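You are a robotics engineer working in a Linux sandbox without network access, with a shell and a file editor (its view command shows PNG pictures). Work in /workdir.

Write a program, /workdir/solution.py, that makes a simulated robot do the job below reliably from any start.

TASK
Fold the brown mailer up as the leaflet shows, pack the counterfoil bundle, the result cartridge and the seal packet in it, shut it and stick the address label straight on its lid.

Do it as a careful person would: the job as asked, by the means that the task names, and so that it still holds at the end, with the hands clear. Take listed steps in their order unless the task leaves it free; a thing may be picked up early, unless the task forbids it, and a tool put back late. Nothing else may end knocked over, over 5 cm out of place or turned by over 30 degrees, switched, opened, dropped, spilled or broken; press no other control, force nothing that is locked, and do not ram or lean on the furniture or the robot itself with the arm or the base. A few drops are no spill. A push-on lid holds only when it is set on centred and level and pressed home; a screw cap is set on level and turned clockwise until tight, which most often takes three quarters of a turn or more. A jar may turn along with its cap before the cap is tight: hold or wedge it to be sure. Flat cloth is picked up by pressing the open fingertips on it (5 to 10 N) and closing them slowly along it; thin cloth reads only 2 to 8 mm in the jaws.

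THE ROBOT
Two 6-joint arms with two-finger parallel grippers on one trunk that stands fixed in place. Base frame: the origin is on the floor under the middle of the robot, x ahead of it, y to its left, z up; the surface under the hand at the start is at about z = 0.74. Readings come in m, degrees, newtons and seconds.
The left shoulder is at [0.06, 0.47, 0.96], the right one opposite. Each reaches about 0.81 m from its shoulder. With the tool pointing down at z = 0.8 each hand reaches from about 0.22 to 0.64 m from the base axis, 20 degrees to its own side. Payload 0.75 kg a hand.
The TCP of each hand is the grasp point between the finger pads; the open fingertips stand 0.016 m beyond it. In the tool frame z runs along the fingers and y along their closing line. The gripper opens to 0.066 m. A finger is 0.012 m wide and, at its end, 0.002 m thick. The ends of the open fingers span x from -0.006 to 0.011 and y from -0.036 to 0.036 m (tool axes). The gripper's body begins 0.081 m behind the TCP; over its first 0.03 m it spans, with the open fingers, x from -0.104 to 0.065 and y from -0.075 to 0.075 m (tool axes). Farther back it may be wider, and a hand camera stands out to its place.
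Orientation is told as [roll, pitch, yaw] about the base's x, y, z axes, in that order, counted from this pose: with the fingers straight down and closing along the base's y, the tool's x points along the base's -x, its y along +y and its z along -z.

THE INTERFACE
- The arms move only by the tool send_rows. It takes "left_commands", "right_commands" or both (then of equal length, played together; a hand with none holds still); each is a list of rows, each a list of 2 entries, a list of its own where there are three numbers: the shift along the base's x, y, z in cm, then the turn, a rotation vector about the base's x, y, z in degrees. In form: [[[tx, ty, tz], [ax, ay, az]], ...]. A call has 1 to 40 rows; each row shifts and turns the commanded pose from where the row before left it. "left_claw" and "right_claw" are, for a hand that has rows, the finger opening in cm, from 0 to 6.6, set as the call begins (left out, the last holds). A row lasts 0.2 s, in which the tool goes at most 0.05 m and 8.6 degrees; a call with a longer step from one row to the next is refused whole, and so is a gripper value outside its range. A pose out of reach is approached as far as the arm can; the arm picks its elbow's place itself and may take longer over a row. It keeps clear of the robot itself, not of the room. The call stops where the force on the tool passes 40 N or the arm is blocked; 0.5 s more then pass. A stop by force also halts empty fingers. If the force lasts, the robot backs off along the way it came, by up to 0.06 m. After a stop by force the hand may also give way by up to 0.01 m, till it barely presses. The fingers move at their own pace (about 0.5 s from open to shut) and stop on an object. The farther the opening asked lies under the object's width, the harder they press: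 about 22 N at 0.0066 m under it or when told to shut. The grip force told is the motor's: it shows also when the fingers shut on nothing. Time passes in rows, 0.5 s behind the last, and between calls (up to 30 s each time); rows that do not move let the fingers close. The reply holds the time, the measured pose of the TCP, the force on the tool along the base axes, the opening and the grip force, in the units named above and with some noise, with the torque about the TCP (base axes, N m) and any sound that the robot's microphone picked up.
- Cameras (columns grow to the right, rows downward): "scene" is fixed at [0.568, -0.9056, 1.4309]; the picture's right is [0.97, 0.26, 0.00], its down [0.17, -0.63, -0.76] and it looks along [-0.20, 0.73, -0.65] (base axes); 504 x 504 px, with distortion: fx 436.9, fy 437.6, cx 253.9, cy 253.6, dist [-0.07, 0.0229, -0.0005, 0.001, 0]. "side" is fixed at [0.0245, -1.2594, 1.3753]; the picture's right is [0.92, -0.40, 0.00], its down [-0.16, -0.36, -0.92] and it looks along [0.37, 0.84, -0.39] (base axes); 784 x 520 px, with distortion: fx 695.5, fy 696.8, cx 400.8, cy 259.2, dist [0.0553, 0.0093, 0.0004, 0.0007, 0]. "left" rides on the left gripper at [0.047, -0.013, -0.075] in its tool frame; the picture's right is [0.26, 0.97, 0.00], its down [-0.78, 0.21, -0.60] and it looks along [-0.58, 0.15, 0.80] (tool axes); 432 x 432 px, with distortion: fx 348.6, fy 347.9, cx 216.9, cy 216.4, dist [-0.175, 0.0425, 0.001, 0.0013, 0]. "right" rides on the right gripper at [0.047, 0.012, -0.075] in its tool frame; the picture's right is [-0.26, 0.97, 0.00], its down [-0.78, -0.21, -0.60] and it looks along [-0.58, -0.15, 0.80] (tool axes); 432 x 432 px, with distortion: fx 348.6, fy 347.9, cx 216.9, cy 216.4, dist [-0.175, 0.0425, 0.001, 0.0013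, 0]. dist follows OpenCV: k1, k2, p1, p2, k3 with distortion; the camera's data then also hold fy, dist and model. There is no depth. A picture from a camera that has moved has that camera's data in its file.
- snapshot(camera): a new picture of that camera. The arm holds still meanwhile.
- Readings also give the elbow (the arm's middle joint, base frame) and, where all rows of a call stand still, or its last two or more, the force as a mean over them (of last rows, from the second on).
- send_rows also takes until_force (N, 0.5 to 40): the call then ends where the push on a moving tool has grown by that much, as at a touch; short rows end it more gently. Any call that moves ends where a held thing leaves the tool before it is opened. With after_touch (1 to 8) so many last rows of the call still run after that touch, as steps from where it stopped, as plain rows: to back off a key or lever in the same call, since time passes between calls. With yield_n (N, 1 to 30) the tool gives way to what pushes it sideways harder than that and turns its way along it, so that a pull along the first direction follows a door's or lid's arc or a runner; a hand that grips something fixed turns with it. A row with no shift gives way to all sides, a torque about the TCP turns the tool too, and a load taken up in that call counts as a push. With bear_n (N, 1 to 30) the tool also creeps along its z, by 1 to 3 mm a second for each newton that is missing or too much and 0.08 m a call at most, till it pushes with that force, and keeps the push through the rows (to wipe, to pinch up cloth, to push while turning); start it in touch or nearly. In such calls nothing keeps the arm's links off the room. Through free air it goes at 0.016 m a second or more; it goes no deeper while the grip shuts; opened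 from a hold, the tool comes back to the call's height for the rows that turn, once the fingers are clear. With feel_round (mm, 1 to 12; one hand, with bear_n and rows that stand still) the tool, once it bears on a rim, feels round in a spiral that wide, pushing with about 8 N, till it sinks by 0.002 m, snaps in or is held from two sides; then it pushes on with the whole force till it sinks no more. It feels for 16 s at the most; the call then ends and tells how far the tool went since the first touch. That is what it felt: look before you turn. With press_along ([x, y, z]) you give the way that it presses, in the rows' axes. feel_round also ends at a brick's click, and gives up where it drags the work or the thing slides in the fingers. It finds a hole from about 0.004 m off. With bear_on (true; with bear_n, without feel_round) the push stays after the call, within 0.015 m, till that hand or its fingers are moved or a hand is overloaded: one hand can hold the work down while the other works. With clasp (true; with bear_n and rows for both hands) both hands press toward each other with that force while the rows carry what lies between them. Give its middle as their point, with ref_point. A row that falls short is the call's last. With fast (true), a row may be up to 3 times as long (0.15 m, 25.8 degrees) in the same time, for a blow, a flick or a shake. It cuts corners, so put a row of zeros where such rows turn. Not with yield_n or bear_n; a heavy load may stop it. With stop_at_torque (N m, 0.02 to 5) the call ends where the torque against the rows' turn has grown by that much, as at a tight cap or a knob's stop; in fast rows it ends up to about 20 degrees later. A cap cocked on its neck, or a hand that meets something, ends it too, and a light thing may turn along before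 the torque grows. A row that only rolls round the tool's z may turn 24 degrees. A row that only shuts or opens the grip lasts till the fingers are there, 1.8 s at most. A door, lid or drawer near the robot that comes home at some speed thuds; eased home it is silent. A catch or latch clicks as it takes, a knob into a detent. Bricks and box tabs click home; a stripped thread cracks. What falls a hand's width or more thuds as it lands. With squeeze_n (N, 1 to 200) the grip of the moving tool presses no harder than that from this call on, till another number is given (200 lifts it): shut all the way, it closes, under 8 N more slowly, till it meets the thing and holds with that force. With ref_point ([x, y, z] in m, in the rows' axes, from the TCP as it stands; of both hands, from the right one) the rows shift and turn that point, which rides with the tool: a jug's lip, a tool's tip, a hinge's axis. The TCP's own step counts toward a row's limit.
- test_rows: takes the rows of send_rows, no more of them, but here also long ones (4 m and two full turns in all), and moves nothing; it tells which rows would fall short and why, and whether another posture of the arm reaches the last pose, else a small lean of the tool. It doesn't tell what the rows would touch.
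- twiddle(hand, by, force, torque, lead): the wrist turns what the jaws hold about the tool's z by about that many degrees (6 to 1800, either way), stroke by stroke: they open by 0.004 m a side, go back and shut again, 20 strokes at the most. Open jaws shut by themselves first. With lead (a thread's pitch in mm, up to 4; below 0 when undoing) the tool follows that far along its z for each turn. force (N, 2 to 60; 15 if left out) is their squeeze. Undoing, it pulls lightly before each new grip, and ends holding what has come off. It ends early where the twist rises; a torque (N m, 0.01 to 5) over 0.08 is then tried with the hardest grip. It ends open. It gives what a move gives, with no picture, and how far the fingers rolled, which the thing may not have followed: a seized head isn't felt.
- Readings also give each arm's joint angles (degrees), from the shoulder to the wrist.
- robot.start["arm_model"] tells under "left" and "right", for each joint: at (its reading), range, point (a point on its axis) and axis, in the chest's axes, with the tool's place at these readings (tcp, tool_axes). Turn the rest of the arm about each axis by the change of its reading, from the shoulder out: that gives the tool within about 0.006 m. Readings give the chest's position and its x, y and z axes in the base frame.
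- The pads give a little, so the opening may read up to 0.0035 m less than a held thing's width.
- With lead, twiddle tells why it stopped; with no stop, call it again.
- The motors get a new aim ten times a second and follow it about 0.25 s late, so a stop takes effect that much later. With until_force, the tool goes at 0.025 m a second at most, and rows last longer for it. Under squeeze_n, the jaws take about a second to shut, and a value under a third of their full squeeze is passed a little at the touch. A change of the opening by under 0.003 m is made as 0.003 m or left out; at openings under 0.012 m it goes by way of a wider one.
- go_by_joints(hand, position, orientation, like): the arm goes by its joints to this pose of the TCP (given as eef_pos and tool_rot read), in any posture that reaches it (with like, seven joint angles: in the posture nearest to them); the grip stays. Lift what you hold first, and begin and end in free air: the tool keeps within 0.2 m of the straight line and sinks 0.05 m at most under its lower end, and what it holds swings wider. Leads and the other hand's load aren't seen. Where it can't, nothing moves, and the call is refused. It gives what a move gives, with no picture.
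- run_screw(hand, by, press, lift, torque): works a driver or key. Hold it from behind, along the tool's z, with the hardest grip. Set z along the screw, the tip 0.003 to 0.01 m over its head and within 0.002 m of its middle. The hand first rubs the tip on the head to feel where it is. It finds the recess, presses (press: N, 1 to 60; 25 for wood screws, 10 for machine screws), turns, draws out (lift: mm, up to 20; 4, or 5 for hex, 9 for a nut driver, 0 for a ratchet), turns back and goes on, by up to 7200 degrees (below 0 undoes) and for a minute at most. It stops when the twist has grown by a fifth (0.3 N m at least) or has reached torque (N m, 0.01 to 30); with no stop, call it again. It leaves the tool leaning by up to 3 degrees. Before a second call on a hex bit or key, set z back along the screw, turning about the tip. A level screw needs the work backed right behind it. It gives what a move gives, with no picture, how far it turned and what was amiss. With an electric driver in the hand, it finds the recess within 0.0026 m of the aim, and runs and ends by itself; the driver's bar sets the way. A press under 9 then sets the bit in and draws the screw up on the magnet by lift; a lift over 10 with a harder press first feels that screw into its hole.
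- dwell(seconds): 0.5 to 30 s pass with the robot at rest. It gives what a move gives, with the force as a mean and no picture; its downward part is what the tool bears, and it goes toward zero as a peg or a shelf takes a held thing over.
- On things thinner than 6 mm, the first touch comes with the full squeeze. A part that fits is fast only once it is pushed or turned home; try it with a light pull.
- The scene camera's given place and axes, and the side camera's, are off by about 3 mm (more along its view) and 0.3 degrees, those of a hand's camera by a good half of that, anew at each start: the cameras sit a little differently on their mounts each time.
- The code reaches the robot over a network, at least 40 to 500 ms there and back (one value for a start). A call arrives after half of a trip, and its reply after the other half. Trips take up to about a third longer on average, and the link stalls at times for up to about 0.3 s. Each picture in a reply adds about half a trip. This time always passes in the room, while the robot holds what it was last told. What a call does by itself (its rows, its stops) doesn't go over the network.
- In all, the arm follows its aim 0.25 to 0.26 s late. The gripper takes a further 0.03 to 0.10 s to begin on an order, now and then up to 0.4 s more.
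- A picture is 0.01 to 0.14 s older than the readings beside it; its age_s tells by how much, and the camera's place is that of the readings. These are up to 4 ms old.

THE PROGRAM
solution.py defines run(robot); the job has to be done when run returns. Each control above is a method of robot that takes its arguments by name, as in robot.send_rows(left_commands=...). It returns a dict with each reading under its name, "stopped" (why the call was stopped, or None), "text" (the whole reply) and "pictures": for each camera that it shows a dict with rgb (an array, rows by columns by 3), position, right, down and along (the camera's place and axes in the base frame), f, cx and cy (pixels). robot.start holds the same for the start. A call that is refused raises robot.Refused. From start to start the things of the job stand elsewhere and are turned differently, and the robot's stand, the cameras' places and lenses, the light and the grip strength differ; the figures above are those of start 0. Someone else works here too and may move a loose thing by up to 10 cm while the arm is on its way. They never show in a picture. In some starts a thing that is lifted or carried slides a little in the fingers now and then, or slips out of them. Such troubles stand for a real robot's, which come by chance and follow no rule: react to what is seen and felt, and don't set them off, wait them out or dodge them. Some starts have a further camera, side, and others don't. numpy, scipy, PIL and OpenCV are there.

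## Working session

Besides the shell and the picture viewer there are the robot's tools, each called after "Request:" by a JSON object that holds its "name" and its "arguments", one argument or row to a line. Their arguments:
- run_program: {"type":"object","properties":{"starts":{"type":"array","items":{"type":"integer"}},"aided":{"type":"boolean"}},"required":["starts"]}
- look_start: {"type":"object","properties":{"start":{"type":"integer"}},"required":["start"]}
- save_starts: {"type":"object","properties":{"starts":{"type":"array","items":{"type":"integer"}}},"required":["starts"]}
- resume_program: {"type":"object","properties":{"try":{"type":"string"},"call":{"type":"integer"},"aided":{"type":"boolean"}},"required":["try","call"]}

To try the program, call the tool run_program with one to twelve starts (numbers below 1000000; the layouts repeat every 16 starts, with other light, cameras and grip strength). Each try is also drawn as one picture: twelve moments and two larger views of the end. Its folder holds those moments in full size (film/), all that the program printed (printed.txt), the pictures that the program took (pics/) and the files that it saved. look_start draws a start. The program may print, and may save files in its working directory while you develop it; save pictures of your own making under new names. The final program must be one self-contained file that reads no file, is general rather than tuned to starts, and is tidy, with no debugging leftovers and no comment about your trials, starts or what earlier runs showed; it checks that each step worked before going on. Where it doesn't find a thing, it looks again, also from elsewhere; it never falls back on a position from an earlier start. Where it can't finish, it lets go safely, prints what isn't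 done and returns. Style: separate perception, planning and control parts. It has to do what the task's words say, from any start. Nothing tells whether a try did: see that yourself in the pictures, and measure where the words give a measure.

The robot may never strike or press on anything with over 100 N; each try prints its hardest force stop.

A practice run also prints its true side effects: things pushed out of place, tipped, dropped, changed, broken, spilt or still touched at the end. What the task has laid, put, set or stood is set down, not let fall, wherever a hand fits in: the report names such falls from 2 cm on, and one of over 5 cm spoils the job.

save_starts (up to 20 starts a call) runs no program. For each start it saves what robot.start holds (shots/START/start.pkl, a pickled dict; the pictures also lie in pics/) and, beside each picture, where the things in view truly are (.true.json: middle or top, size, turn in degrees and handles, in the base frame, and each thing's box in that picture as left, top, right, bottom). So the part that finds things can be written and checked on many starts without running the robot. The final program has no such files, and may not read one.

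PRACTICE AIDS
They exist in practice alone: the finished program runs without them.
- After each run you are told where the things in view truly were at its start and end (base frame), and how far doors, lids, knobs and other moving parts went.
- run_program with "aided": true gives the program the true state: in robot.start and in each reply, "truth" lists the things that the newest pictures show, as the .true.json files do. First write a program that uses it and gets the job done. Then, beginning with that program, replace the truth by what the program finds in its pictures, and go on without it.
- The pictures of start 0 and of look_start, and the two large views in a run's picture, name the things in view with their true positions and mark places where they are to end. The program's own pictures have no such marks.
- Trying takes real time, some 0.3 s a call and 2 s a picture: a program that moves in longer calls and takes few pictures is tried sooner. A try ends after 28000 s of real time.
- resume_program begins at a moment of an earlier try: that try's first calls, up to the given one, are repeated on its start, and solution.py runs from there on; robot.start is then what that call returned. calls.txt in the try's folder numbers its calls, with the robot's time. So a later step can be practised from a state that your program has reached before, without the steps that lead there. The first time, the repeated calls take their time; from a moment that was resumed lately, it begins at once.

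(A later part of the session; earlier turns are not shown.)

```bash
cd /workdir && cat src/6_job.py
```

```text
# --------------------------------------------------------------------------------------------
# The job
# --------------------------------------------------------------------------------------------

WORK_PLACE = Pose.flat(0, 395, 0)
GENTLE_GRIP = 12
SURVEY_LOOKS = (((0, 12, 0), 330, 20, 400), ((0, 5, 35), 260, 150, 400), ((10, 10, 0), 90, 30, 400))
CALIBRATION_LOOKS = (((0, 0, 0), 120, 60, 270), ((40, 8, 0), 80, 0, 280),
                     ((15, 28, 0), 110, 0, 250), ((-10, 0, 90), 90, -20, 250),
                     ((10, -15, 180), 120, 60, 260))


class Worker:
    """Moves and looks, in the mailer's frame."""

    def __init__(self, robot):
        self.rig = Rig(robot)
        self.place, self.angles, self.locked = WORK_PLACE, dict.fromkeys(PANELS, 0), set()
        self.things, self.label, self.plan = dict.fromkeys(THINGS), None, None

    def move(self, paths, opening=None, **options):
        self.rig.move({hand: [aim.within(self.place) for aim in np.ravel(path)]
                       for hand, path in paths.items()}, opening, **options)

    def go(self, hand, path, opening=None, **options):
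        self.move({hand: path}, opening, **options)

    def both(self, path_of, opening=None, **options):
        self.move({hand: path_of(hand) for hand in SIDE}, opening, **options)

    def travel(self, hand, path, opening=None):
        """Moves through free air, in the bench frame; by the joints where no straight way leads."""
        arm = self.rig.arms[hand]
        for goal in path:
            if arm.trouble([arm.aim, goal]) == np.inf or abs(arm.reach(goal) - arm.aim_q)[3] > 100:
                self.rig.anchor(hand, goal)
            self.rig.move({hand: goal}, opening, rest=int(goal is path[-1]))

    @property
    def nearer_hand(self):
        return 'right' if self.place.p[0] > -10 else 'left'

    def obstacles(self):
        feeder = self.label.outer(at_height(np.vstack([rim_of(FEEDER), LABEL]), 0))
        return np.vstack([PLATFORM, feeder, mailer_rims(self.angles, self.place)])

    def aim(self, hand):
        return self.rig.arms[hand].aim.within(self.place.inverse())

    def tips(self, hand):
        return self.place.inner(self.rig.arms[hand].tips.p)

    def lag(self, hand):
        """How far the fingertips are from their aim."""
        return self.tips(hand) - self.aim(hand).p

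    def finger(self, hand, side):
        """Where one fingertip is, the one toward side."""
        across = self.aim(hand).R[:, 1]
        return self.tips(hand) + across * np.sign(across @ side) * self.rig.arms[hand].opening / 2

    def above(self, hand, height=125):
        """The aim lifted to a height, and drawn toward the shoulder if the arm is too short."""
        arm = self.rig.arms[hand]
        aim = arm.aim.shifted(max(0, height - arm.aim.p[2]) * Z)
        out = aim.outer(-TIPS.p - WRIST_TO_TCP * Z) - shoulder(hand)
        return aim.shifted(-max(0, norm(out) - 594) * unit(out * (1, 1, 0))).within(self.place.inverse())

    def rise(self):
        self.both(lambda hand: [self.aim(hand).shifted(2 * Z), self.above(hand)])

    def way_off(self, hand, shift=110 * Z):
        return [self.aim(hand).shifted(part) for part in (2 * Z, 12 * Z, shift)]

    def creep(self, hand, way, distance):
        """Pushes harder bit by bit, till the fingertips have gone so far."""
        way, start = unit(way), self.tips(hand)
        for _ in range(10):
            if (self.tips(hand) - start) @ way > distance - .3:
                return
            aim = self.aim(hand)
            self.go(hand, aim.shifted(ZERO, aim.push + 1.8 * way))

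    def look_round(self, looks):
        views = []
        for angles, x, y, distance in looks:
            self.both(lambda hand: looking_at(hand, vec(SIDE[hand] * x, y, 0),
                                              hand_axes(hand, *angles), distance),
                      FULL_OPENING, rest=1)
            views += [self.rig.view(hand) for hand in SIDE]
        return views

    def lookout(self, hand, spin=90):
        if self.angles['back wall'] > 30:
            return looking_at(hand, vec(75 * SIDE[hand], 10, 60), hand_axes(hand, 28, 0, spin), 300)
        look = looking_at(hand, vec(125 * SIDE[hand], 40, 0), hand_axes(hand, 8, 0, spin), 290)
        inward = np.clip(self.place.p[0], -60, 60) - self.place.p[0]
        return look.shifted(inward * X).within(Pose(ZERO, self.place.R.T))

    def stand_by(self, hand):
        if norm(self.aim(hand).change_to(self.lookout(hand))) > 25:
            self.travel(hand, [aim.within(self.place) for aim in (self.above(hand), self.lookout(hand))])

    def aside(self, hand):
        return Aim((170 * SIDE[hand], -30, 130), hand_axes(hand, 10, -3, 170))

    def locate(self, hands=tuple(SIDE), unsure=()):
        """Sees where the mailer is and how it is folded, with hands that are clear of it."""
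        doubts = {name: 3 for name in PANELS if abs(self.angles[name]) > 2 and name not in self.locked}
        doubts.update(dict.fromkeys(unsure, 25))
        views = []
        for spin, shift in ((90, ZERO), (50, 70 * Z), (130, 70 * Z)):
            self.move({hand: self.lookout(hand, spin).shifted(shift) for hand in hands}, FULL_OPENING, rest=1)
            views += [self.rig.view(hand) for hand in hands]
            fit = MailerFit(views, self.place, self.angles, doubts)
            if fit.near().agreement > .62 or fit.far().agreement > .62:
                self.place, self.angles = fit.place, fit.angles
                return fit
        raise Failure('the mailer is lost from sight')


class Folder(Worker):
    """Folds the flat blank into an open box."""

    def slide_to(self, goal, tolerance=7):
        """Slides the blank over the bench under the fingertips of both hands."""
        def press(hand, part, height, force=0):
            frame = Pose(start.p + part * (goal.p - start.p), turn((part - .5) * twist * Z))
            spot = vec(68 * SIDE[hand], 0, 63) if self.locked else vec(95 * SIDE[hand], 10, 0)
            far = max(norm((end.p + spot - shoulder(hand))[:2]) for end in (start, goal))
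            axes = hand_axes(hand, np.interp(far, (570, 660), (15, 36)))
            return Aim(spot + height * Z, axes, -force * Z).within(frame)

        def pull(hand, part):
            aim, way = press(hand, part, 4), press(hand, 1, 4).p - press(hand, 0, 4).p
            return aim.shifted(5 * way / max(norm(way), 10), -5 * Z)

        for _ in range(6):
            self.rise()
            self.locate()
            start, twist = self.place, np.clip(wrapped(goal.yaw - self.place.yaw), -50, 50)
            if norm(goal.p - start.p) < tolerance and abs(twist) < tolerance / 3:
                return
            self.rig.move({hand: [press(hand, 0, 125), press(hand, 0, 14)] for hand in SIDE}, 12)
            self.rig.move({hand: press(hand, 0, 4, 5) for hand in SIDE}, step=4)
            self.rig.move({hand: [pull(hand, part) for part in (.25, .5, .75, 1)] for hand in SIDE},
                          step=8, twist=4)
        raise Failure('the blank does not slide to the work place')

    def hold_base(self, hand, x, y, opening=50, tilt=15):
        """Pins the base to the bench with one hand, the other standing by."""
        self.rise()
        self.locate()
        spot = Aim((x * SIDE[hand], y, 5), hand_axes(hand, tilt, 0, 90))
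        self.go(hand, [spot.shifted(115 * Z), spot.shifted(7 * Z)], opening)
        self.go(hand, spot.shifted(ZERO, -13 * Z), step=3)

    def lift_edge(self, hand, hinge, out, axes, length, tries):
        """Raises the free edge of a flat flap by pushing on it, so that a gap stays under it."""
        def at(x, z, push=ZERO):
            return finger_at(hinge + x * out + z * Z, axes, out, FULL_OPENING, push)

        self.go(hand, at(length + 8, 100), FULL_OPENING)
        for force, angle in tries:
            holder = self.aim(OTHER[hand])
            braced = holder.shifted(ZERO, holder.push + (force - 12) * (out - .5 * Z))
            self.go(hand, at(length + 8, 12))
            self.go(hand, at(length + 5, -2, -3 * Z), step=4)
            floor = self.lag(hand)[2] - 2
            self.move({hand: at(length - 2, floor, -force * out - 3 * Z), OTHER[hand]: braced},
                      step=3)
            floor, slack = floor + self.lag(hand)[2], self.lag(hand) @ out - 2
            path = []
            for a in (0, 1.5, 3, *np.linspace(5, angle, 12)):
                c, n = cos_sin(a)
                push = -force * (c * out + n * Z) + min(a / 10, 1.5) * (c * Z - n * out)
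                path.append(at(length * c + slack, floor + length * n, push))
            self.go(hand, path, step=5)
            self.move({hand: at(length + 10, floor + length * cos_sin(angle)[1] + 8),
                       OTHER[hand]: holder})

    def raise_front(self):
        """Bends the front wall far over and keeps it so, till its crease has set upright."""
        hand = 'left' if self.place.p[0] > -30 else 'right'
        hinge = vec(45 * SIDE[hand], -51.5, 0)

        def at(x, z, push=ZERO, part=0):
            axes = hand_axes(hand, 12 * part, -17 - 20 * part, 90)
            return finger_at(hinge - x * Y + z * Z, axes, -Y, 36, push)

        def under(a, force):
            c, n = cos_sin(a)
            x, z = 65 * cos_sin(a) + 1.5 * cos_sin(a - 90) - 8 * cos_sin(max(a, 65))
            return at(x, max(0, z + 1.5), 3 * (c * Y - n * Z) + force * (c * Z + n * Y),
                      np.interp(a, (40, 130), (0, 1)))

        def wall():
            _, y, z = self.finger(hand, -Y) - hinge
            return angle_of(-y, z - 1.5) + 1.5

        self.hold_base(OTHER[hand], 0, 58, 60)
        self.lift_edge(hand, hinge, -Y, hand_axes(hand, 0, -16, 90), 65, ((22, 28), (23, 34)))
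        self.go(hand, [at(76, 20), at(74, 1)], 36)
        self.go(hand, [under(a, a / 11) for a in (7, 14, 21, 28, *range(35, 136, 10))], step=6)
        for force in (15, 16, 17, 18, 19, 20, 21):
            if wall() < 146:
                self.go(hand, under(wall(), force), rest=2)
        self.rig.wait(30)
        self.go(hand, [under(a, max(0, a - 90) / 4) for a in range(135, 60, -10)], step=10)
        self.rise()
        self.angles['front wall'] = 88
        self.locate(unsure=['front wall'])
        return self.angles['front wall'] > 85

    def fold_front_ear(self, hand):
        """Sweeps an ear of the upright front wall round and squeezes it onto the wall."""
        s = SIDE[hand]

        def near(x, y, opening):
            return finger_at(vec(s * (85 + x), y - 51.5, 16), hand_axes(hand, 10, -10, 90), -Y, opening)

        def far(x, y, opening=FULL_OPENING):
            return finger_at(vec(s * (85 + x), y - 51.5, 28), hand_axes(hand, 16, 0, 90), Y, opening)

        self.hold_base(OTHER[hand], 30, 45)
        self.go(hand, [near(44, -38, 60).shifted(90 * Z), near(44, -38, 60)], 60)
        self.go(hand, [near(44, 0, 60), near(40, 18, 60)], step=8)
        self.go(hand, [near(30, 32, 20), near(15, 40, 20)], 20, step=8)
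        self.go(hand, [near(64, 30, 20), far(62, 5, 20)], step=15)
        self.go(hand, far(42, 5), FULL_OPENING)
        self.go(hand, [far(35, 16), far(22, 25), far(7, 30), far(-5, 34)], step=8)
        self.go(hand, far(-16, 29, 36), 36, step=8)
        self.go(hand, far(-24, 19, 23), 23, step=8)
        self.go(hand, far(-28, 7, 9), 0, rest=3)
        caught = self.rig.arms[hand].opening > 4
        self.go(hand, far(-28, 46), FULL_OPENING)
        self.go(hand, [far(-28, y, 30).shifted(27 * Z) for y in (22, 36, 36, 18)], 30, step=8)
        self.go(hand, self.above(hand), step=15)
        self.angles[f'{hand} front ear'] = 90
        self.locate([hand])
        return caught

    def bend_ear(self, hand, hinge):
        """Gets a finger under a lifted ear and bends it right over, so that it stays upright."""
        out, axes = SIDE[hand] * X, hand_axes(hand, 25)

        def at(x, z, push=ZERO):
            return finger_at(hinge + x * out + z * Z, axes, out, FULL_OPENING, push)

        def under(a, force=0):
            depth = np.interp(a, (10, 90), (7, 12))
            x, z = 48 * cos_sin(a) + 1.5 * cos_sin(a - 90) - depth * cos_sin(max(a, 65))
            return at(x, max(0, z + 1.5), -force * max(cos_sin(a)[0], 0) * out)

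        self.go(hand, [at(58, 12), at(56, -1, -Z)]
                + [under(a, 3) for a in (7, 18, 28, 40, 55, 70, 85)], step=6)
        self.go(hand, [under(a) for a in np.linspace(97, 176, 8)], step=12)
        self.go(hand, [under(a) for a in np.linspace(161, 65, 6)], step=20)
        self.go(hand, self.way_off(hand, 10 * out + 50 * Z))

    def fold_back_ear(self, hand):
        hinge, ear = vec(85 * SIDE[hand], 74, 0), f'{hand} back ear'
        beside_ear = self.angles[f'{OTHER[hand]} back ear'] > 0
        self.hold_base(OTHER[hand], 70, *((4, 42) if beside_ear else (20, 50)))
        self.lift_edge(hand, hinge, SIDE[hand] * X, hand_axes(hand, 16), 48, [(12, 33)])
        self.bend_ear(hand, hinge)
        self.angles[ear] = 89
        self.locate([hand], [ear])
        upright = self.angles[ear] > 25
        self.angles[ear] = 89 * upright
        return upright

    def loosen_side(self, hand):
        """Bends a side's walls up a little, so that a finger fits under them later."""
        out, axes = SIDE[hand] * X, hand_axes(hand, 25)

        def at(x, z, push=ZERO):
            return finger_at(x * out + (0, -10, max(z, -1)), axes, out, FULL_OPENING, push)

        def under(a, push=ZERO):
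            return at(*side_wall_point(a, .8 * a) - 9 * cos_sin(max(65, 1.8 * a)), push)

        if not self.aim(OTHER[hand]).push.any():
            self.hold_base(OTHER[hand], 30, 45)
        self.lift_edge(hand, 138.5 * out - 10 * Y, out, hand_axes(hand, 16), 85, [(12, 38)])
        self.go(hand, [at(233, 12), at(230, -1)]
                + [under(a, -2 * out) for a in (2, *np.linspace(5, 55, 8))], step=8)
        self.go(hand, [under(45), under(35), at(235, 70), at(235, 130)])
        self.angles.update(zip(side_panels(hand), (20, 7, 5)))
        self.locate([hand], side_panels(hand)[:1])
        return self.angles[f'{hand} outer wall'] > 10

    def raise_back(self):
        """Turns the back wall up by its pinched ears. The left hand ends holding it upright."""
        def low(hand, wall, lean, force=0):
            return Aim(ear_point(hand, wall, 40, 12), hand_axes(hand, 0, lean, 180), -force * Z)

        def high(wall, lean, force=0):
            return Aim(ear_point('left', wall, 30, 44), hand_axes('left', 0, lean, 180), -force * Z)

        self.rise()
        self.locate()
        self.both(lambda hand: Aim((140 * SIDE[hand], 20, 140), hand_axes(hand, 0, 0, 180)))
        self.both(lambda hand: [low(hand, 0, 10).shifted(70 * Z), low(hand, 0, 10)], 26)
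        self.rig.grip(SIDE, 0)
        self.both(lambda hand: [low(hand, wall, 10 - .97 * wall, 2 + wall / 7)
                                for wall in range(5, 46, 5)], step=3, twist=3)
        self.move({'left': low('left', 45, -33), 'right': low('right', 45, -33, 13)})
        self.rig.grip(['left'], 16)
        self.go('left', high(45, 10), step=10)
        self.rig.grip(['left'], 0)
        for wall, lean in ((53, -24), (61, -13), (70, -4)):
            self.move({'left': high(wall, 55 - wall, wall / 3 - 12), 'right': low('right', wall, lean, 13)},
                      step=3, twist=3)
        self.move({'left': high(70, -15, 16), 'right': low('right', 70, -4)})
        self.rig.grip(['right'], 16)
        self.go('right', self.way_off('right', vec(0, -5, 70)) + [Aim((170, -20, 130), hand_axes('right', 10, -3, 170))])
        self.go('left', [high(79, -21, 16), high(88, -26, 16)], step=3, twist=3)
        self.angles['back wall'] = 82
        self.locate(['right'], ['back wall'])
        self.creep('left', vec(0, -.35, -1), .8 * (87 - self.angles['back wall']))
        self.angles['back wall'] = 87
        self.locate(['right'])

    def turned_to_reach(self, hand, aim_for):
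        """The aim with the camera as far round toward the lid as the wrist allows."""
        for spin in range(180, 100, -2):
            q = self.rig.arms[hand].posture(aim_for(spin).within(self.place))
            if q is not None and -167 < q[5] < 100:
                break
        return aim_for(spin)

    def roll_side(self, hand):
        """Pushes an outer wall up, rolls the inner wall over the ears and seats its tab."""
        s, y = SIDE[hand], -10

        def inner_finger(x, z, tilt, opening):
            return self.turned_to_reach(hand, lambda spin: finger_at(
                vec(s * x, y, z), hand_axes(hand, tilt, -3, spin), -s * X, opening))

        def poke(wall):
            knee = max(15, .3 * wall)
            x, z = side_wall_point(wall, knee) - 13 * cos_sin(max(84, wall + knee))
            return inner_finger(x + 2.5, z, 30, 16)

        self.go(hand, [inner_finger(235, 130, 30, 16), inner_finger(235, 50, 30, 16), poke(20)], 16)
        self.go(hand, [poke(wall) for wall in (30, 40, 50, 60, 70, 80, 88)], step=12)
        self.go(hand, inner_finger(*side_wall_point(89, 34, 34) + (2.5, 0), 30, 16), step=8)
        for knee, along, tilt, slack in ((55, 38, 30, 4), (70, 41, 30, 3), (90, 44, 30, 2), (105, 46, 26, 1),
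                                         (120, 47, 21, 0), (135, 47, 16, 0), (147, 46, 11, 0), (158, 45, 7, 0)):
            x, z = side_wall_point(90, knee, along)
            opening = min(FULL_OPENING, (89.5 + slack - x) / cos_sin(tilt)[0])
            self.go(hand, inner_finger(x, z, tilt, opening), opening, step=6)

    def seat_tab(self, hand):
        """Squeezes a rolled side slowly, bearing down till its tab finds the slot, and presses that home."""
        def astride(x, z, force=0):
            return Aim((SIDE[hand] * x, -10, z), hand_axes(hand, 0, -3, 180), -force * Z)

        def follow():
            self.place *= Pose((self.tips(hand)[0] - 85 * SIDE[hand]) * X)

        self.rig.clicked = False
        self.go(hand, astride(76, 22), 29, step=5)
        self.go(hand, astride(73, 10), 35, step=5)
        self.go(hand, astride(80, 10), 0, rest=2)
        follow()
        self.go(hand, astride(85, 15), 14)
        for squeeze in (3, 5, 7, 9, 11, 14, 18, 5):
            if not self.rig.clicked:
                self.go(hand, astride(85, 13, min(2 * squeeze, 9 + squeeze / 3)), 0, rest=3, squeeze_n=squeeze)
        follow()
        self.go(hand, astride(85, 7), 16, squeeze_n=200)
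        self.go(hand, [astride(85, 60), astride(85, 84).shifted(-8 * Y)], 20)
        self.go(hand, astride(83.5, 84).shifted(-8 * Y), 0)
        self.go(hand, [astride(83.5, z).shifted(-8 * Y, -force * Z) for z, force in ((74, 0), (69, 3), (68, 11))],
                step=2.5, rest=3)
        self.go(hand, self.way_off(hand, vec(0, -10, 40)))
        self.angles.update(zip(side_panels(hand), (90, 94, 85.5)))
        self.locked.update(side_panels(hand), [f'{hand} front ear', f'{hand} back ear'])
        return self.rig.clicked

    def hold_wall(self, hand, y, z=48):
        """Grips a finished side wall from above and bears down on it."""
        spot = Aim((84.5 * SIDE[hand], y, z), hand_axes(hand, 0, -27, 180))
        self.go(hand, [self.above(hand), spot.shifted(vec(0, -15, 45)), spot], 28)
        self.rig.grip([hand], 0)
        self.go(hand, spot.shifted(ZERO, -10 * Z))

    def let_go(self, hand):
        self.go(hand, self.aim(hand).shifted(ZERO))
        self.rig.grip([hand], 26)
        self.go(hand, [self.aim(hand).shifted(vec(0, -10, 60)), self.aside(hand)])

    def beside_lid(self, hand, x, y, z, tilt, opening):
        """The aim with the near finger so far out from a wing's hinge and before the lid's middle."""
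        upright = panel_poses(self.angles)['lid'] * panel_poses({'back wall': 90})['lid'].inverse()
        return finger_at(vec(SIDE[hand] * (77 + x), 51.5 - y, z), hand_axes(hand, tilt, 0, 90), -Y,
                         opening).within(upright)

    def hold_lid(self, hand):
        """Grips the upright lid from the side, over its flat wing."""
        self.go(hand, [self.beside_lid(hand, x, 15, 120, tilt, 30)
                       for x, tilt in ((100, 70), (70, 70), (30, 72), (-16, 80))], 30)
        self.rig.grip([hand], 0)
        self.go(hand, self.aim(hand).shifted(ZERO, -8 * Z))

    def bend_tuck(self, hand, most):
        """Bends the tuck flap over the held lid, far enough to stay part way."""
        def behind(angle, gap=0, force=0):
            flap = panel_poses({**self.angles, 'tuck flap': angle})['tuck flap']
            return finger_at(flap.outer((-30 * SIDE[hand], 263, -1.5 - gap)), hand_axes(hand, 25, 0, 90), Y,
                             FULL_OPENING, force * flap.R[:, 2])

        start = behind(self.angles['tuck flap'], 12)
        self.go(hand, [self.above(hand, 250), start.shifted(40 * Z), start])
        self.go(hand, [behind(a, 0, 4) for a in np.linspace(self.angles['tuck flap'], most, 9)], step=7)
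        self.go(hand, [behind(a, 3) for a in np.linspace(most - 12, 45, 4)]
                + [start.shifted(vec(0, -30, 25)), self.lookout(hand).shifted(110 * Z)], step=15)

    def fold_wing(self, hand):
        """Sweeps a wing round and squeezes it onto the lid."""
        def at(x, y, opening=46):
            return self.beside_lid(hand, x, y, 120, 70, opening)

        self.go(hand, [at(100, -22), at(75, -22), at(46, -22)], 46)
        self.go(hand, [at(*r * cos_sin(a) + 2.5 * cos_sin(a - 90))
                       for a, r in ((0, 47), (20, 47), (40, 45), (60, 42), (80, 39), (100, 38), (120, 39), (135, 40))], step=6)
        self.go(hand, at(-33, 18, 22), 22)
        self.go(hand, at(-38, 7, 9), 0, rest=2)
        self.go(hand, self.aim(hand).shifted(ZERO, -6 * Z))

    def free_wings(self):
        def at(hand, x, y, opening):
            return self.beside_lid(hand, x, y, 120, 70, opening)

        self.both(lambda hand: at(hand, -38, 7, 9))
        self.both(lambda hand: at(hand, -30, 26, 34), 34)
        self.both(lambda hand: [at(hand, x, y, 50) for x, y in ((-14, 38), (20, 40), (90, 40))], 50, step=10)

    def fold_lid_flaps(self, first):
        second = OTHER[first]
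        self.hold_lid(second)
        self.locate([first], ['lid'])
        self.bend_tuck(first, 106)
        self.angles['tuck flap'] = 55
        self.locate([first], ['tuck flap', 'lid'])
        self.fold_wing(first)
        self.go(second, self.aim(second).shifted(ZERO))
        self.rig.grip([second], 30)
        self.go(second, [self.beside_lid(second, x, 15, 120, 71, 30) for x in (30, 80)])
        self.angles[f'{first} lid wing'] = 172
        self.locate([second], ['lid'])
        self.fold_wing(second)
        self.rig.wait(1)
        self.free_wings()
        self.angles.update({'left lid wing': 92, 'right lid wing': 92})
        self.locate(unsure=['lid', 'left lid wing', 'right lid wing'])

    def bear_on_wall(self, hand):
        """Holds the box down by the top of a side wall, clear of the lid."""
        s = SIDE[hand]
        spot = Aim((81.5 * s, -2, 72), hand_axes(hand, 62, 0, 90))
        self.go(hand, [spot.shifted(vec(60 * s, 0, 25)), spot.shifted(vec(3 * s, 0, 8))], 56)
        self.go(hand, spot.shifted(ZERO, vec(-1.5 * s, 0, -10)), step=3)

    def tuck_in(self, hand):
        """Brings the lid down by the fold of its tuck flap, which is bent to pass the front wall."""
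        def over_fold(lid, bend, lean):
            poses = panel_poses({'back wall': 90, 'lid': lid, 'tuck flap': bend})
            axes = hand_axes(hand, 22, lean, 90)
            near, across = poses['tuck flap'].outer((5 * SIDE[hand], 252, -1.5)), turn(-lean * X) @ Y
            opening = -(poses['lid'].inner(near)[2] + 1.5) / (across @ poses['lid'].R[:, 2])
            return finger_at(near, axes, -Y, opening, -4 * Z), opening

        self.bear_on_wall(OTHER[hand])
        self.locate([hand], ['lid'])
        lid = self.angles['back wall'] + self.angles['lid'] - 90
        start = over_fold(lid, 110, 3)[0].shifted(6 * Y)
        self.go(hand, [self.above(hand, 235), start.shifted(vec(100 * SIDE[hand], 0, 80)), start.shifted(70 * Z)], 52)
        self.go(hand, start, step=8)
        for pose in ((lid + 3, 112, 1), (22, 112, -8), (38, 115, -16), (50, 118, -22), (58, 117, -25), (68, 106, -28)):
            self.go(hand, *over_fold(*pose), step=4)
        self.rig.grip([hand], 58)
        self.go(hand, self.aim(hand).shifted(vec(0, -25, 60)), step=10)
        self.angles.update({'lid': 68, 'tuck flap': 100})
        self.locate([hand], ['lid', 'tuck flap'])

    def press_lid(self, hand):
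        def on_lid(lid, gap=0, force=0):
            pose = panel_poses({'back wall': 90, 'lid': lid})['lid']
            return Aim(pose.outer((0, 196, -1.5 - gap)), hand_axes(hand, 0, -10, 180), -force * Z)

        lid = self.angles['back wall'] + self.angles['lid'] - 90
        self.go(OTHER[hand], self.way_off(OTHER[hand], vec(-80 * SIDE[hand], 0, 40)))
        self.go(hand, [on_lid(lid, 12).shifted(vec(100 * SIDE[hand], 0, 40)), on_lid(lid, 12)], 50)
        self.go(hand, [on_lid(lid), on_lid(lid + 3, 0, 6), on_lid(90, 0, 12)], step=4, rest=2)
        self.go(hand, self.way_off(hand, 70 * Z))
        self.angles.update({'lid': 90, 'tuck flap': 90})
        self.locate(unsure=['lid'])
```

```bash
cd /workdir && cat src/7_pack.py src/8_label.py src/9_run.py src/4_plan.py
```

```text
class Packer(Worker):
    """Carries the three things out of the way, and into the box."""

    def reach_for(self, thing, carry):
        """Comes down on a thing and follows it by eye; False if it lies elsewhere."""
        hand = carry.hand
        self.stand_by(OTHER[hand])
        if norm(self.rig.arms[hand].aim.p - carry.over_start(75).p) > 130:
            self.travel(hand, [self.above(hand, 90).within(self.place)] + carry.round_the_lid(100)[::-1])
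        for height in (75, 30):
            self.travel(hand, [carry.over_start(height)], FULL_OPENING)
            seen = self.things[thing] = find_thing(thing, [self.rig.view(hand)], carry.start.p)
            if seen and abs(wrapped(seen.yaw - carry.start.yaw)) > 90:
                seen *= HALF_TURN
            if not seen or norm(carry.start.change_to(seen)) > 20:
                return False
            carry.start = seen
        return True

    def take(self, thing, carry):
        self.rig.move({carry.hand: [carry.over_start(0).shifted(20 * Z), carry.over_start(0)]},
                      min(FULL_OPENING, thing.size[0] + 22), step=8)
        self.rig.grip([carry.hand], 0, rest=3, squeeze_n=GENTLE_GRIP)
        return abs(self.rig.arms[carry.hand].opening - thing.size[0]) < 7

    def put_down(self, thing, carry):
        hand = carry.hand
        self.rig.move({hand: carry.path()}, step=18, twist=6, rest=1)
        held = self.rig.arms[hand].tips * carry.grip.inverse()
        put = carry.put.shifted(-(slide_in_grip(thing, self.rig.view(hand), held) or 0) * carry.goal.R[:, 1])
        if carry.box:
            beside, over = Aim(carry.box.outer((130 * SIDE[hand], 0, 82)), put.R), put.shifted((82 - put.p[2]) * Z)
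            self.rig.move({hand: [beside, over, over, put.shifted(12 * Z)]}, step=16)
        self.rig.move({hand: put.shifted(-Z)}, step=5, rest=1)
        self.things[thing] = carry.goal

    def release(self, thing, hand):
        arm = self.rig.arms[hand]
        self.rig.grip([hand], min(FULL_OPENING, max(thing.size[0], arm.opening) + 7), squeeze_n=200)
        self.go(hand, [self.aim(hand).shifted(20 * Z), self.above(hand, 85)], step=12)

    def carry(self, thing, carry):
        """Moves a thing as planned; False if it was not found there or not caught."""
        if not self.reach_for(thing, carry):
            return False
        caught = self.take(thing, carry)
        if caught:
            self.things[thing] = None
            self.put_down(thing, carry)
        self.release(thing, carry.hand)
        return caught

    def search(self, thing):
        """Where a thing was last seen or, if it is lost, where it shows now."""
        views = []
        for (x, y), spin, hand in product(((300, 400), (230, 540), (400, 520), (330, 290), (130, 470)), (60,), SIDE):
            look = looking_at(hand, vec(SIDE[hand] * x, y, 0), hand_axes(hand, 0, 0, spin), 330)
            if not self.things[thing] and self.rig.arms[hand].trouble([look], self.obstacles()) < 2:
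                self.stand_by(OTHER[hand])
                self.travel(hand, [self.above(hand, 170).within(self.place), look], FULL_OPENING)
                views.append(self.rig.view(hand))
                self.things[thing] = find_thing(thing, views)
        self.things[thing] = self.things[thing] or find_thing(thing, [self.rig.view('scene')])
        if not self.things[thing]:
            raise Failure(f'the {thing.name} is not to be found')
        return self.things[thing]

    def park(self, thing):
        """Sets a thing down beside the work, where it can be taken for packing."""
        pose, box, arms = self.search(thing), self.plan.work_place, self.rig.arms
        lying = {other: pose for other, pose in self.things.items() if pose}
        now, later = self.obstacles(), mailer_rims({'back wall': 90}, box)
        for spot in self.plan.parking_spots(thing, lying):
            if (norm(pose.change_to(spot)) > 20 and Carry.easiest(arms, later, spot, box * SLOTS[thing], box)
                    and (carry := Carry.easiest(arms, now, pose, spot))):
                return self.carry(thing, carry)
        raise Failure(f'there is no room for the {thing.name}')

    def lies_in_box(self, thing):
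        self.stand_by('left')
        self.go('right', [self.aside('right'), looking_at('right', vec(5, 5, 20), hand_axes('right', 0, -30, 180), 205)],
                FULL_OPENING, rest=1)
        view = self.rig.view('right')
        self.go('right', self.aside('right'))
        inside = self.place.outer(at_height(grid_about((0, 0), 78, 1)[30:-30], 25))
        return view.from_above(colour_mask(thing, view), inside).sum() > 300

    def pack(self, thing):
        if not self.things[thing] and self.lies_in_box(thing):
            return True
        self.locate()
        carry = Carry.easiest(self.rig.arms, self.obstacles(), self.search(thing),
                              self.place * SLOTS[thing], self.place)
        if not carry:
            self.park(thing)
        elif self.carry(thing, carry):
            self.things[thing] = None
            return self.lies_in_box(thing)
        return False


class Labeller(Worker):
    """Takes the label off its feeder and sticks it on the shut lid."""

    def see_label(self, guess):
        """The label's pose on the feeder, from two close looks; None if it is not there."""
        views = []
        for angles in ((0, 15, 10), (0, -20, 30), (-15, 0, 90), (0, -25, 170), (20, -20, 20), (0, 0, 60)):
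            look = looking_at('right', guess.p, hand_axes('right', *angles), 230)
            if len(views) < 2 and self.rig.arms['right'].trouble([look]) < 1:
                self.travel('right', [look], FULL_OPENING)
                views.append(self.rig.view('right'))
        return fit_label(views, guess) if views else None

    def peel_label(self):
        """Pinches the label's free end and lifts it off; gives the hand's yaw against it."""
        self.label = self.see_label(self.label) or self.search_label([])

        def way(pitch, yaw):
            c, n = cos_sin(pitch)
            return [label_pinch(back, z, pitch, yaw).within(self.label) for back, z in (
                (25, 110), (45 * c, 45 * n + 30), (34 * c, 34 * n - 2), (0, 0),
                (1, 6), (5, 16), (12, 32), (22, 55), (25, 110))]

        def cost(angles):
            return self.rig.arms['right'].trouble(way(*angles)) + angles[0] / 12 + abs(angles[1]) / 8

        pitch, yaw = min(product(range(25, 61, 5), range(-16, 17, 4)), key=cost)
        path = way(pitch, yaw)
        self.travel('right', path[:3], 26)
        self.rig.move({'right': path[3]}, step=6, rest=1)
        self.rig.grip(['right'], 0, rest=2)
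        self.rig.move({'right': path[4:]}, step=4)
        return yaw

    def lay_label(self, yaw):
        """Lays the pinched label on the lid, as the left camera sees it; False if none is held."""
        def holding(z, back=0, pitch=18):
            return label_pinch(back, z, pitch, yaw).within(spot)

        def presser(z, force=0):
            return Aim((0, 20, z), hand_axes('left', 25, 10, 0), -force * Z).within(LABEL_SPOT)

        spot = LABEL_SPOT
        self.locate(['left'])
        self.travel('right', [holding(115).within(self.place)])
        self.move({'left': looking_at('left', spot.p + 12 * Z, hand_axes('left', 12, 0, 90), 260),
                   'right': holding(48)}, step=15, rest=2)
        hanging = self.rig.arms['right'].tips * label_pinch(0, 0, -5, yaw).inverse()
        seen = fit_label([self.rig.view('left')], hanging)
        if not seen:
            return False
        spot = LABEL_SPOT * (seen.inverse() * hanging)
        self.go('right', [holding(45), holding(7)], step=4)
        self.go('left', [presser(85).shifted(-100 * X), presser(45), presser(7)], 6)
        self.go('left', presser(0, 7), step=3, rest=2)
        self.go('right', holding(10), 8, rest=1)
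        self.go('right', [holding(11, 7), holding(13, 17), holding(24, 20, 26)], step=3)
        self.go('right', [holding(65, 22, 26), holding(75, 22, 26).shifted(150 * X)])
        self.go('left', self.way_off('left', 20 * Z))
        return True

    def press_label(self):
        hand = 'right' if self.place.outer(LABEL_SPOT.p)[0] > 0 else 'left'
        self.stand_by(OTHER[hand])
        self.go(hand, [self.above(hand), Aim(50 * Z, hand_axes(hand, 0, -10, 0)).within(LABEL_SPOT)])
        for opening, y in product((14, 42), (28, 10, -10, -28)):
            spot = Aim((0, y, 0), hand_axes(hand, 0, -10, 0)).within(LABEL_SPOT)
            self.go(hand, spot.shifted(10 * Z), opening)
            self.go(hand, [spot.shifted(3 * Z)] + [spot.shifted(ZERO, -9 * Z)] * 4 + [spot.shifted(10 * Z)], step=4)

    def label_on_lid(self):
        """The label's pose in the mailer's frame, or None if it does not lie flat on the lid."""
        self.stand_by('right')
        self.go('left', [self.above('left'), looking_at('left', LABEL_SPOT.p, hand_axes('left', 15, 20, 0), 220)],
                FULL_OPENING, rest=1)
        seen = fit_label([self.rig.view('left')], self.place * LABEL_SPOT)
        return seen and self.place.inverse() * seen

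    def search_label(self, views):
        """The label's pose on its feeder, by these pictures or by more."""
        for x, y, spin in ((380, 450, 0), (330, 300, 60), (300, 550, 30), (450, 380, -20), (350, 430, 90)):
            look = looking_at('right', vec(x, y, 40), hand_axes('right', 0, 10, spin), 380)
            if (guess := views and find_label(views)) and (label := self.see_label(guess)):
                return label
            if self.rig.arms['right'].trouble([look]) < np.inf:
                self.travel('right', [look], FULL_OPENING)
                views = views[-2:] + [self.rig.view('right')]
        raise Failure('the address label is not to be found')

    def stick_label(self):
        self.stand_by('left')
        return self.lay_label(self.peel_label())

    def smooth_label(self):
        self.press_label()
        seen = self.label_on_lid()
        if seen and abs(seen.yaw) > 8:
            raise Failure(f'the label is stuck {abs(seen.yaw):.0f} degrees askew')
        return seen


class Job(Folder, Packer, Labeller):
    """The steps in their order, each tried again till it is seen to have worked."""

    def insist(self, step, *arguments, tries=3):
        for _ in range(tries):
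            try:
                if step(*arguments):
                    return
            except Stopped:
                self.withdraw()
        raise Failure(f'"{step.__name__.replace("_", " ")}" did not work in {tries} tries')

    def withdraw(self):
        """Lets go with both hands and lifts them clear."""
        for hand, arm in self.rig.arms.items():
            self.go(hand, self.aim(hand).shifted(ZERO), min(FULL_OPENING, arm.opening + 14), squeeze_n=200)
        for hand in SIDE:
            aim = self.aim(hand)
            if aim.p[2] < 135:
                self.go(hand, aim.shifted(-(90 if aim.R[2, 2] > -.4 else 20) * aim.R[:, 2]), step=15)
            self.go(hand, self.above(hand), step=15)
            self.rig.anchor(hand)

    def survey(self):
        """Calibrates the arms on the flat blank, finds everything and plans the bench."""
        self.place = WORK_PLACE
        views = self.look_round(SURVEY_LOOKS + CALIBRATION_LOOKS) + [self.rig.view('scene')]
        blank = self.rig.calibration.see_blank(views)
        if not blank:
            return False
        self.place = blank
        self.things = {thing: find_thing(thing, views) for thing in THINGS}
        self.both(self.lookout)
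        self.label = self.search_label(views[1:4:2] + views[-1:])
        covered = cells_within(blank.outer(at_height(BLANK, 0)),
                               *(self.search(thing).outer(footprint(thing, 12)) for thing in THINGS))
        self.plan = BenchPlan(bare_bench(views, covered), self.label, blank)
        return True

    def recalibrate(self):
        self.rig.calibration.see_blank(self.look_round(CALIBRATION_LOOKS))

    def make_room(self):
        for hand in SIDE:
            self.rig.anchor(hand)
        self.insist(self.survey)
        for thing in sorted(THINGS, key=lambda thing: -abs(self.things[thing].p[0])):
            if self.plan.in_the_way(thing, self.things[thing]):
                self.insist(self.park, thing, tries=6)

    def set_out(self):
        for stop in self.plan.route[:-1]:
            self.slide_to(stop, 20)
        self.slide_to(self.plan.front_place)
        self.recalibrate()

    def fold_front(self):
        self.insist(self.raise_front)
        self.slide_to(self.plan.work_place)

    def fold_ears(self):
        for hand in SIDE:
            self.insist(self.fold_back_ear, hand)
        for hand in reversed(SIDE):
            self.insist(self.fold_front_ear, hand)
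            self.insist(self.loosen_side, hand)

    def fold_back(self):
        self.raise_back()

    def fold_right(self):
        self.roll_side('right')
        if not self.seat_tab('right'):
            raise Failure('no click')

    def fold_left(self):
        self.go('right', self.aside('right'))
        self.locate(['right'])
        self.go('right', self.aside('right'))
        self.hold_wall('right', 20)
        self.let_go('left')
        self.locate(['left'])
        self.roll_side('left')
        if not self.seat_tab('left'):
            raise Failure('no click')
        self.go('left', self.aside('left'))
        self.let_go('right')

    def pack_things(self):
        for thing in THINGS:
            self.insist(self.pack, thing, tries=7)

    def shut(self):
        hand = self.nearer_hand
        self.tuck_in(hand)
        self.press_lid(hand)

    def address(self):
        if self.place.p[1] < 358:
            self.slide_to(Pose.flat(self.place.p[0], 385, 0), 15)
        self.insist(self.stick_label)
        self.insist(self.smooth_label, tries=2)

    def flaps(self):
        self.locate()
        self.fold_lid_flaps(self.nearer_hand)


def run(robot):
    job = Job(robot)
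    for step in (job.make_room, job.set_out, job.fold_front, job.fold_ears, job.fold_back, job.fold_right,
                 job.fold_left, job.pack_things, job.flaps, job.shut, job.address):
        try:
            step()
        except (Failure, robot.Refused) as trouble:
            print('Not done:', step.__name__, trouble)
            return
# --------------------------------------------------------------------------------------------
# Planning: hand orientations and fingertip paths
# --------------------------------------------------------------------------------------------

FINGERS_DOWN = np.array([[0, -1, 0], [-1, 0, 0], [0, 0, -1.]])


class Aim(Pose):
    """Where the fingertips are to be, and the force with which they push there."""

    def __init__(self, p, R, push=ZERO):
        super().__init__(p, R)
        self.push = np.asarray(push, float)

    def within(self, frame):
        return Aim(frame.outer(self.p), frame.R @ self.R, frame.R @ self.push)

    def shifted(self, shift, push=ZERO):
        return Aim(self.p + shift, self.R, push)


def hand_axes(hand, tilt=0, lean=0, spin=0):
    """Fingers down and closing along x, the camera on the near side. Then the camera is spun
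    outward and round, and the hand's body tilted to its own side and leaned ahead."""
    s = SIDE[hand]
    return turn(-lean * X) @ turn(s * tilt * Y) @ turn(s * spin * Z) @ FINGERS_DOWN


def finger_at(point, axes, side, opening, push=ZERO):
    """The aim that puts one fingertip, the one toward side, at a point."""
    across = axes[:, 1] * np.sign(axes[:, 1] @ side)
    return Aim(point - across * opening / 2, axes, push)


def looking_at(hand, point, axes, distance):
    """The aim from which the hand's camera has a point in the middle of its picture."""
    s = SIDE[hand]
    return Aim(point - axes @ (distance * unit((-.58, -.15 * s, .8)) + (43, 12 * s, -91)), axes)


def label_pinch(back, z, pitch, yaw):
    """The right hand's aim, in the label's frame, so far behind and over its pinch on the label."""
    return Aim((0, -back, z), hand_axes('right', 0, pitch - 90, 90)).within(Pose.flat(0, -28, yaw))


def side_wall_point(outer, knee, along=63.5):
    """Place (x, z) on the outside of the right inner wall, for the outer wall's angle and the
    sum of the two folds between the walls."""
    return (vec(88, 1.5) + 65 * cos_sin(outer) + 7 * cos_sin(outer + knee / 2)
            + along * cos_sin(outer + knee) + 1.5 * cos_sin(outer + knee - 90))


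def ear_point(hand, wall, out, up):
    """A point on an upright ear of the back wall: so far out from that wall, and so far up it."""
    c, n = cos_sin(wall)
    return vec(85 * SIDE[hand], 51.5 + up * c - out * n, 1.5 + up * n + out * c)
```

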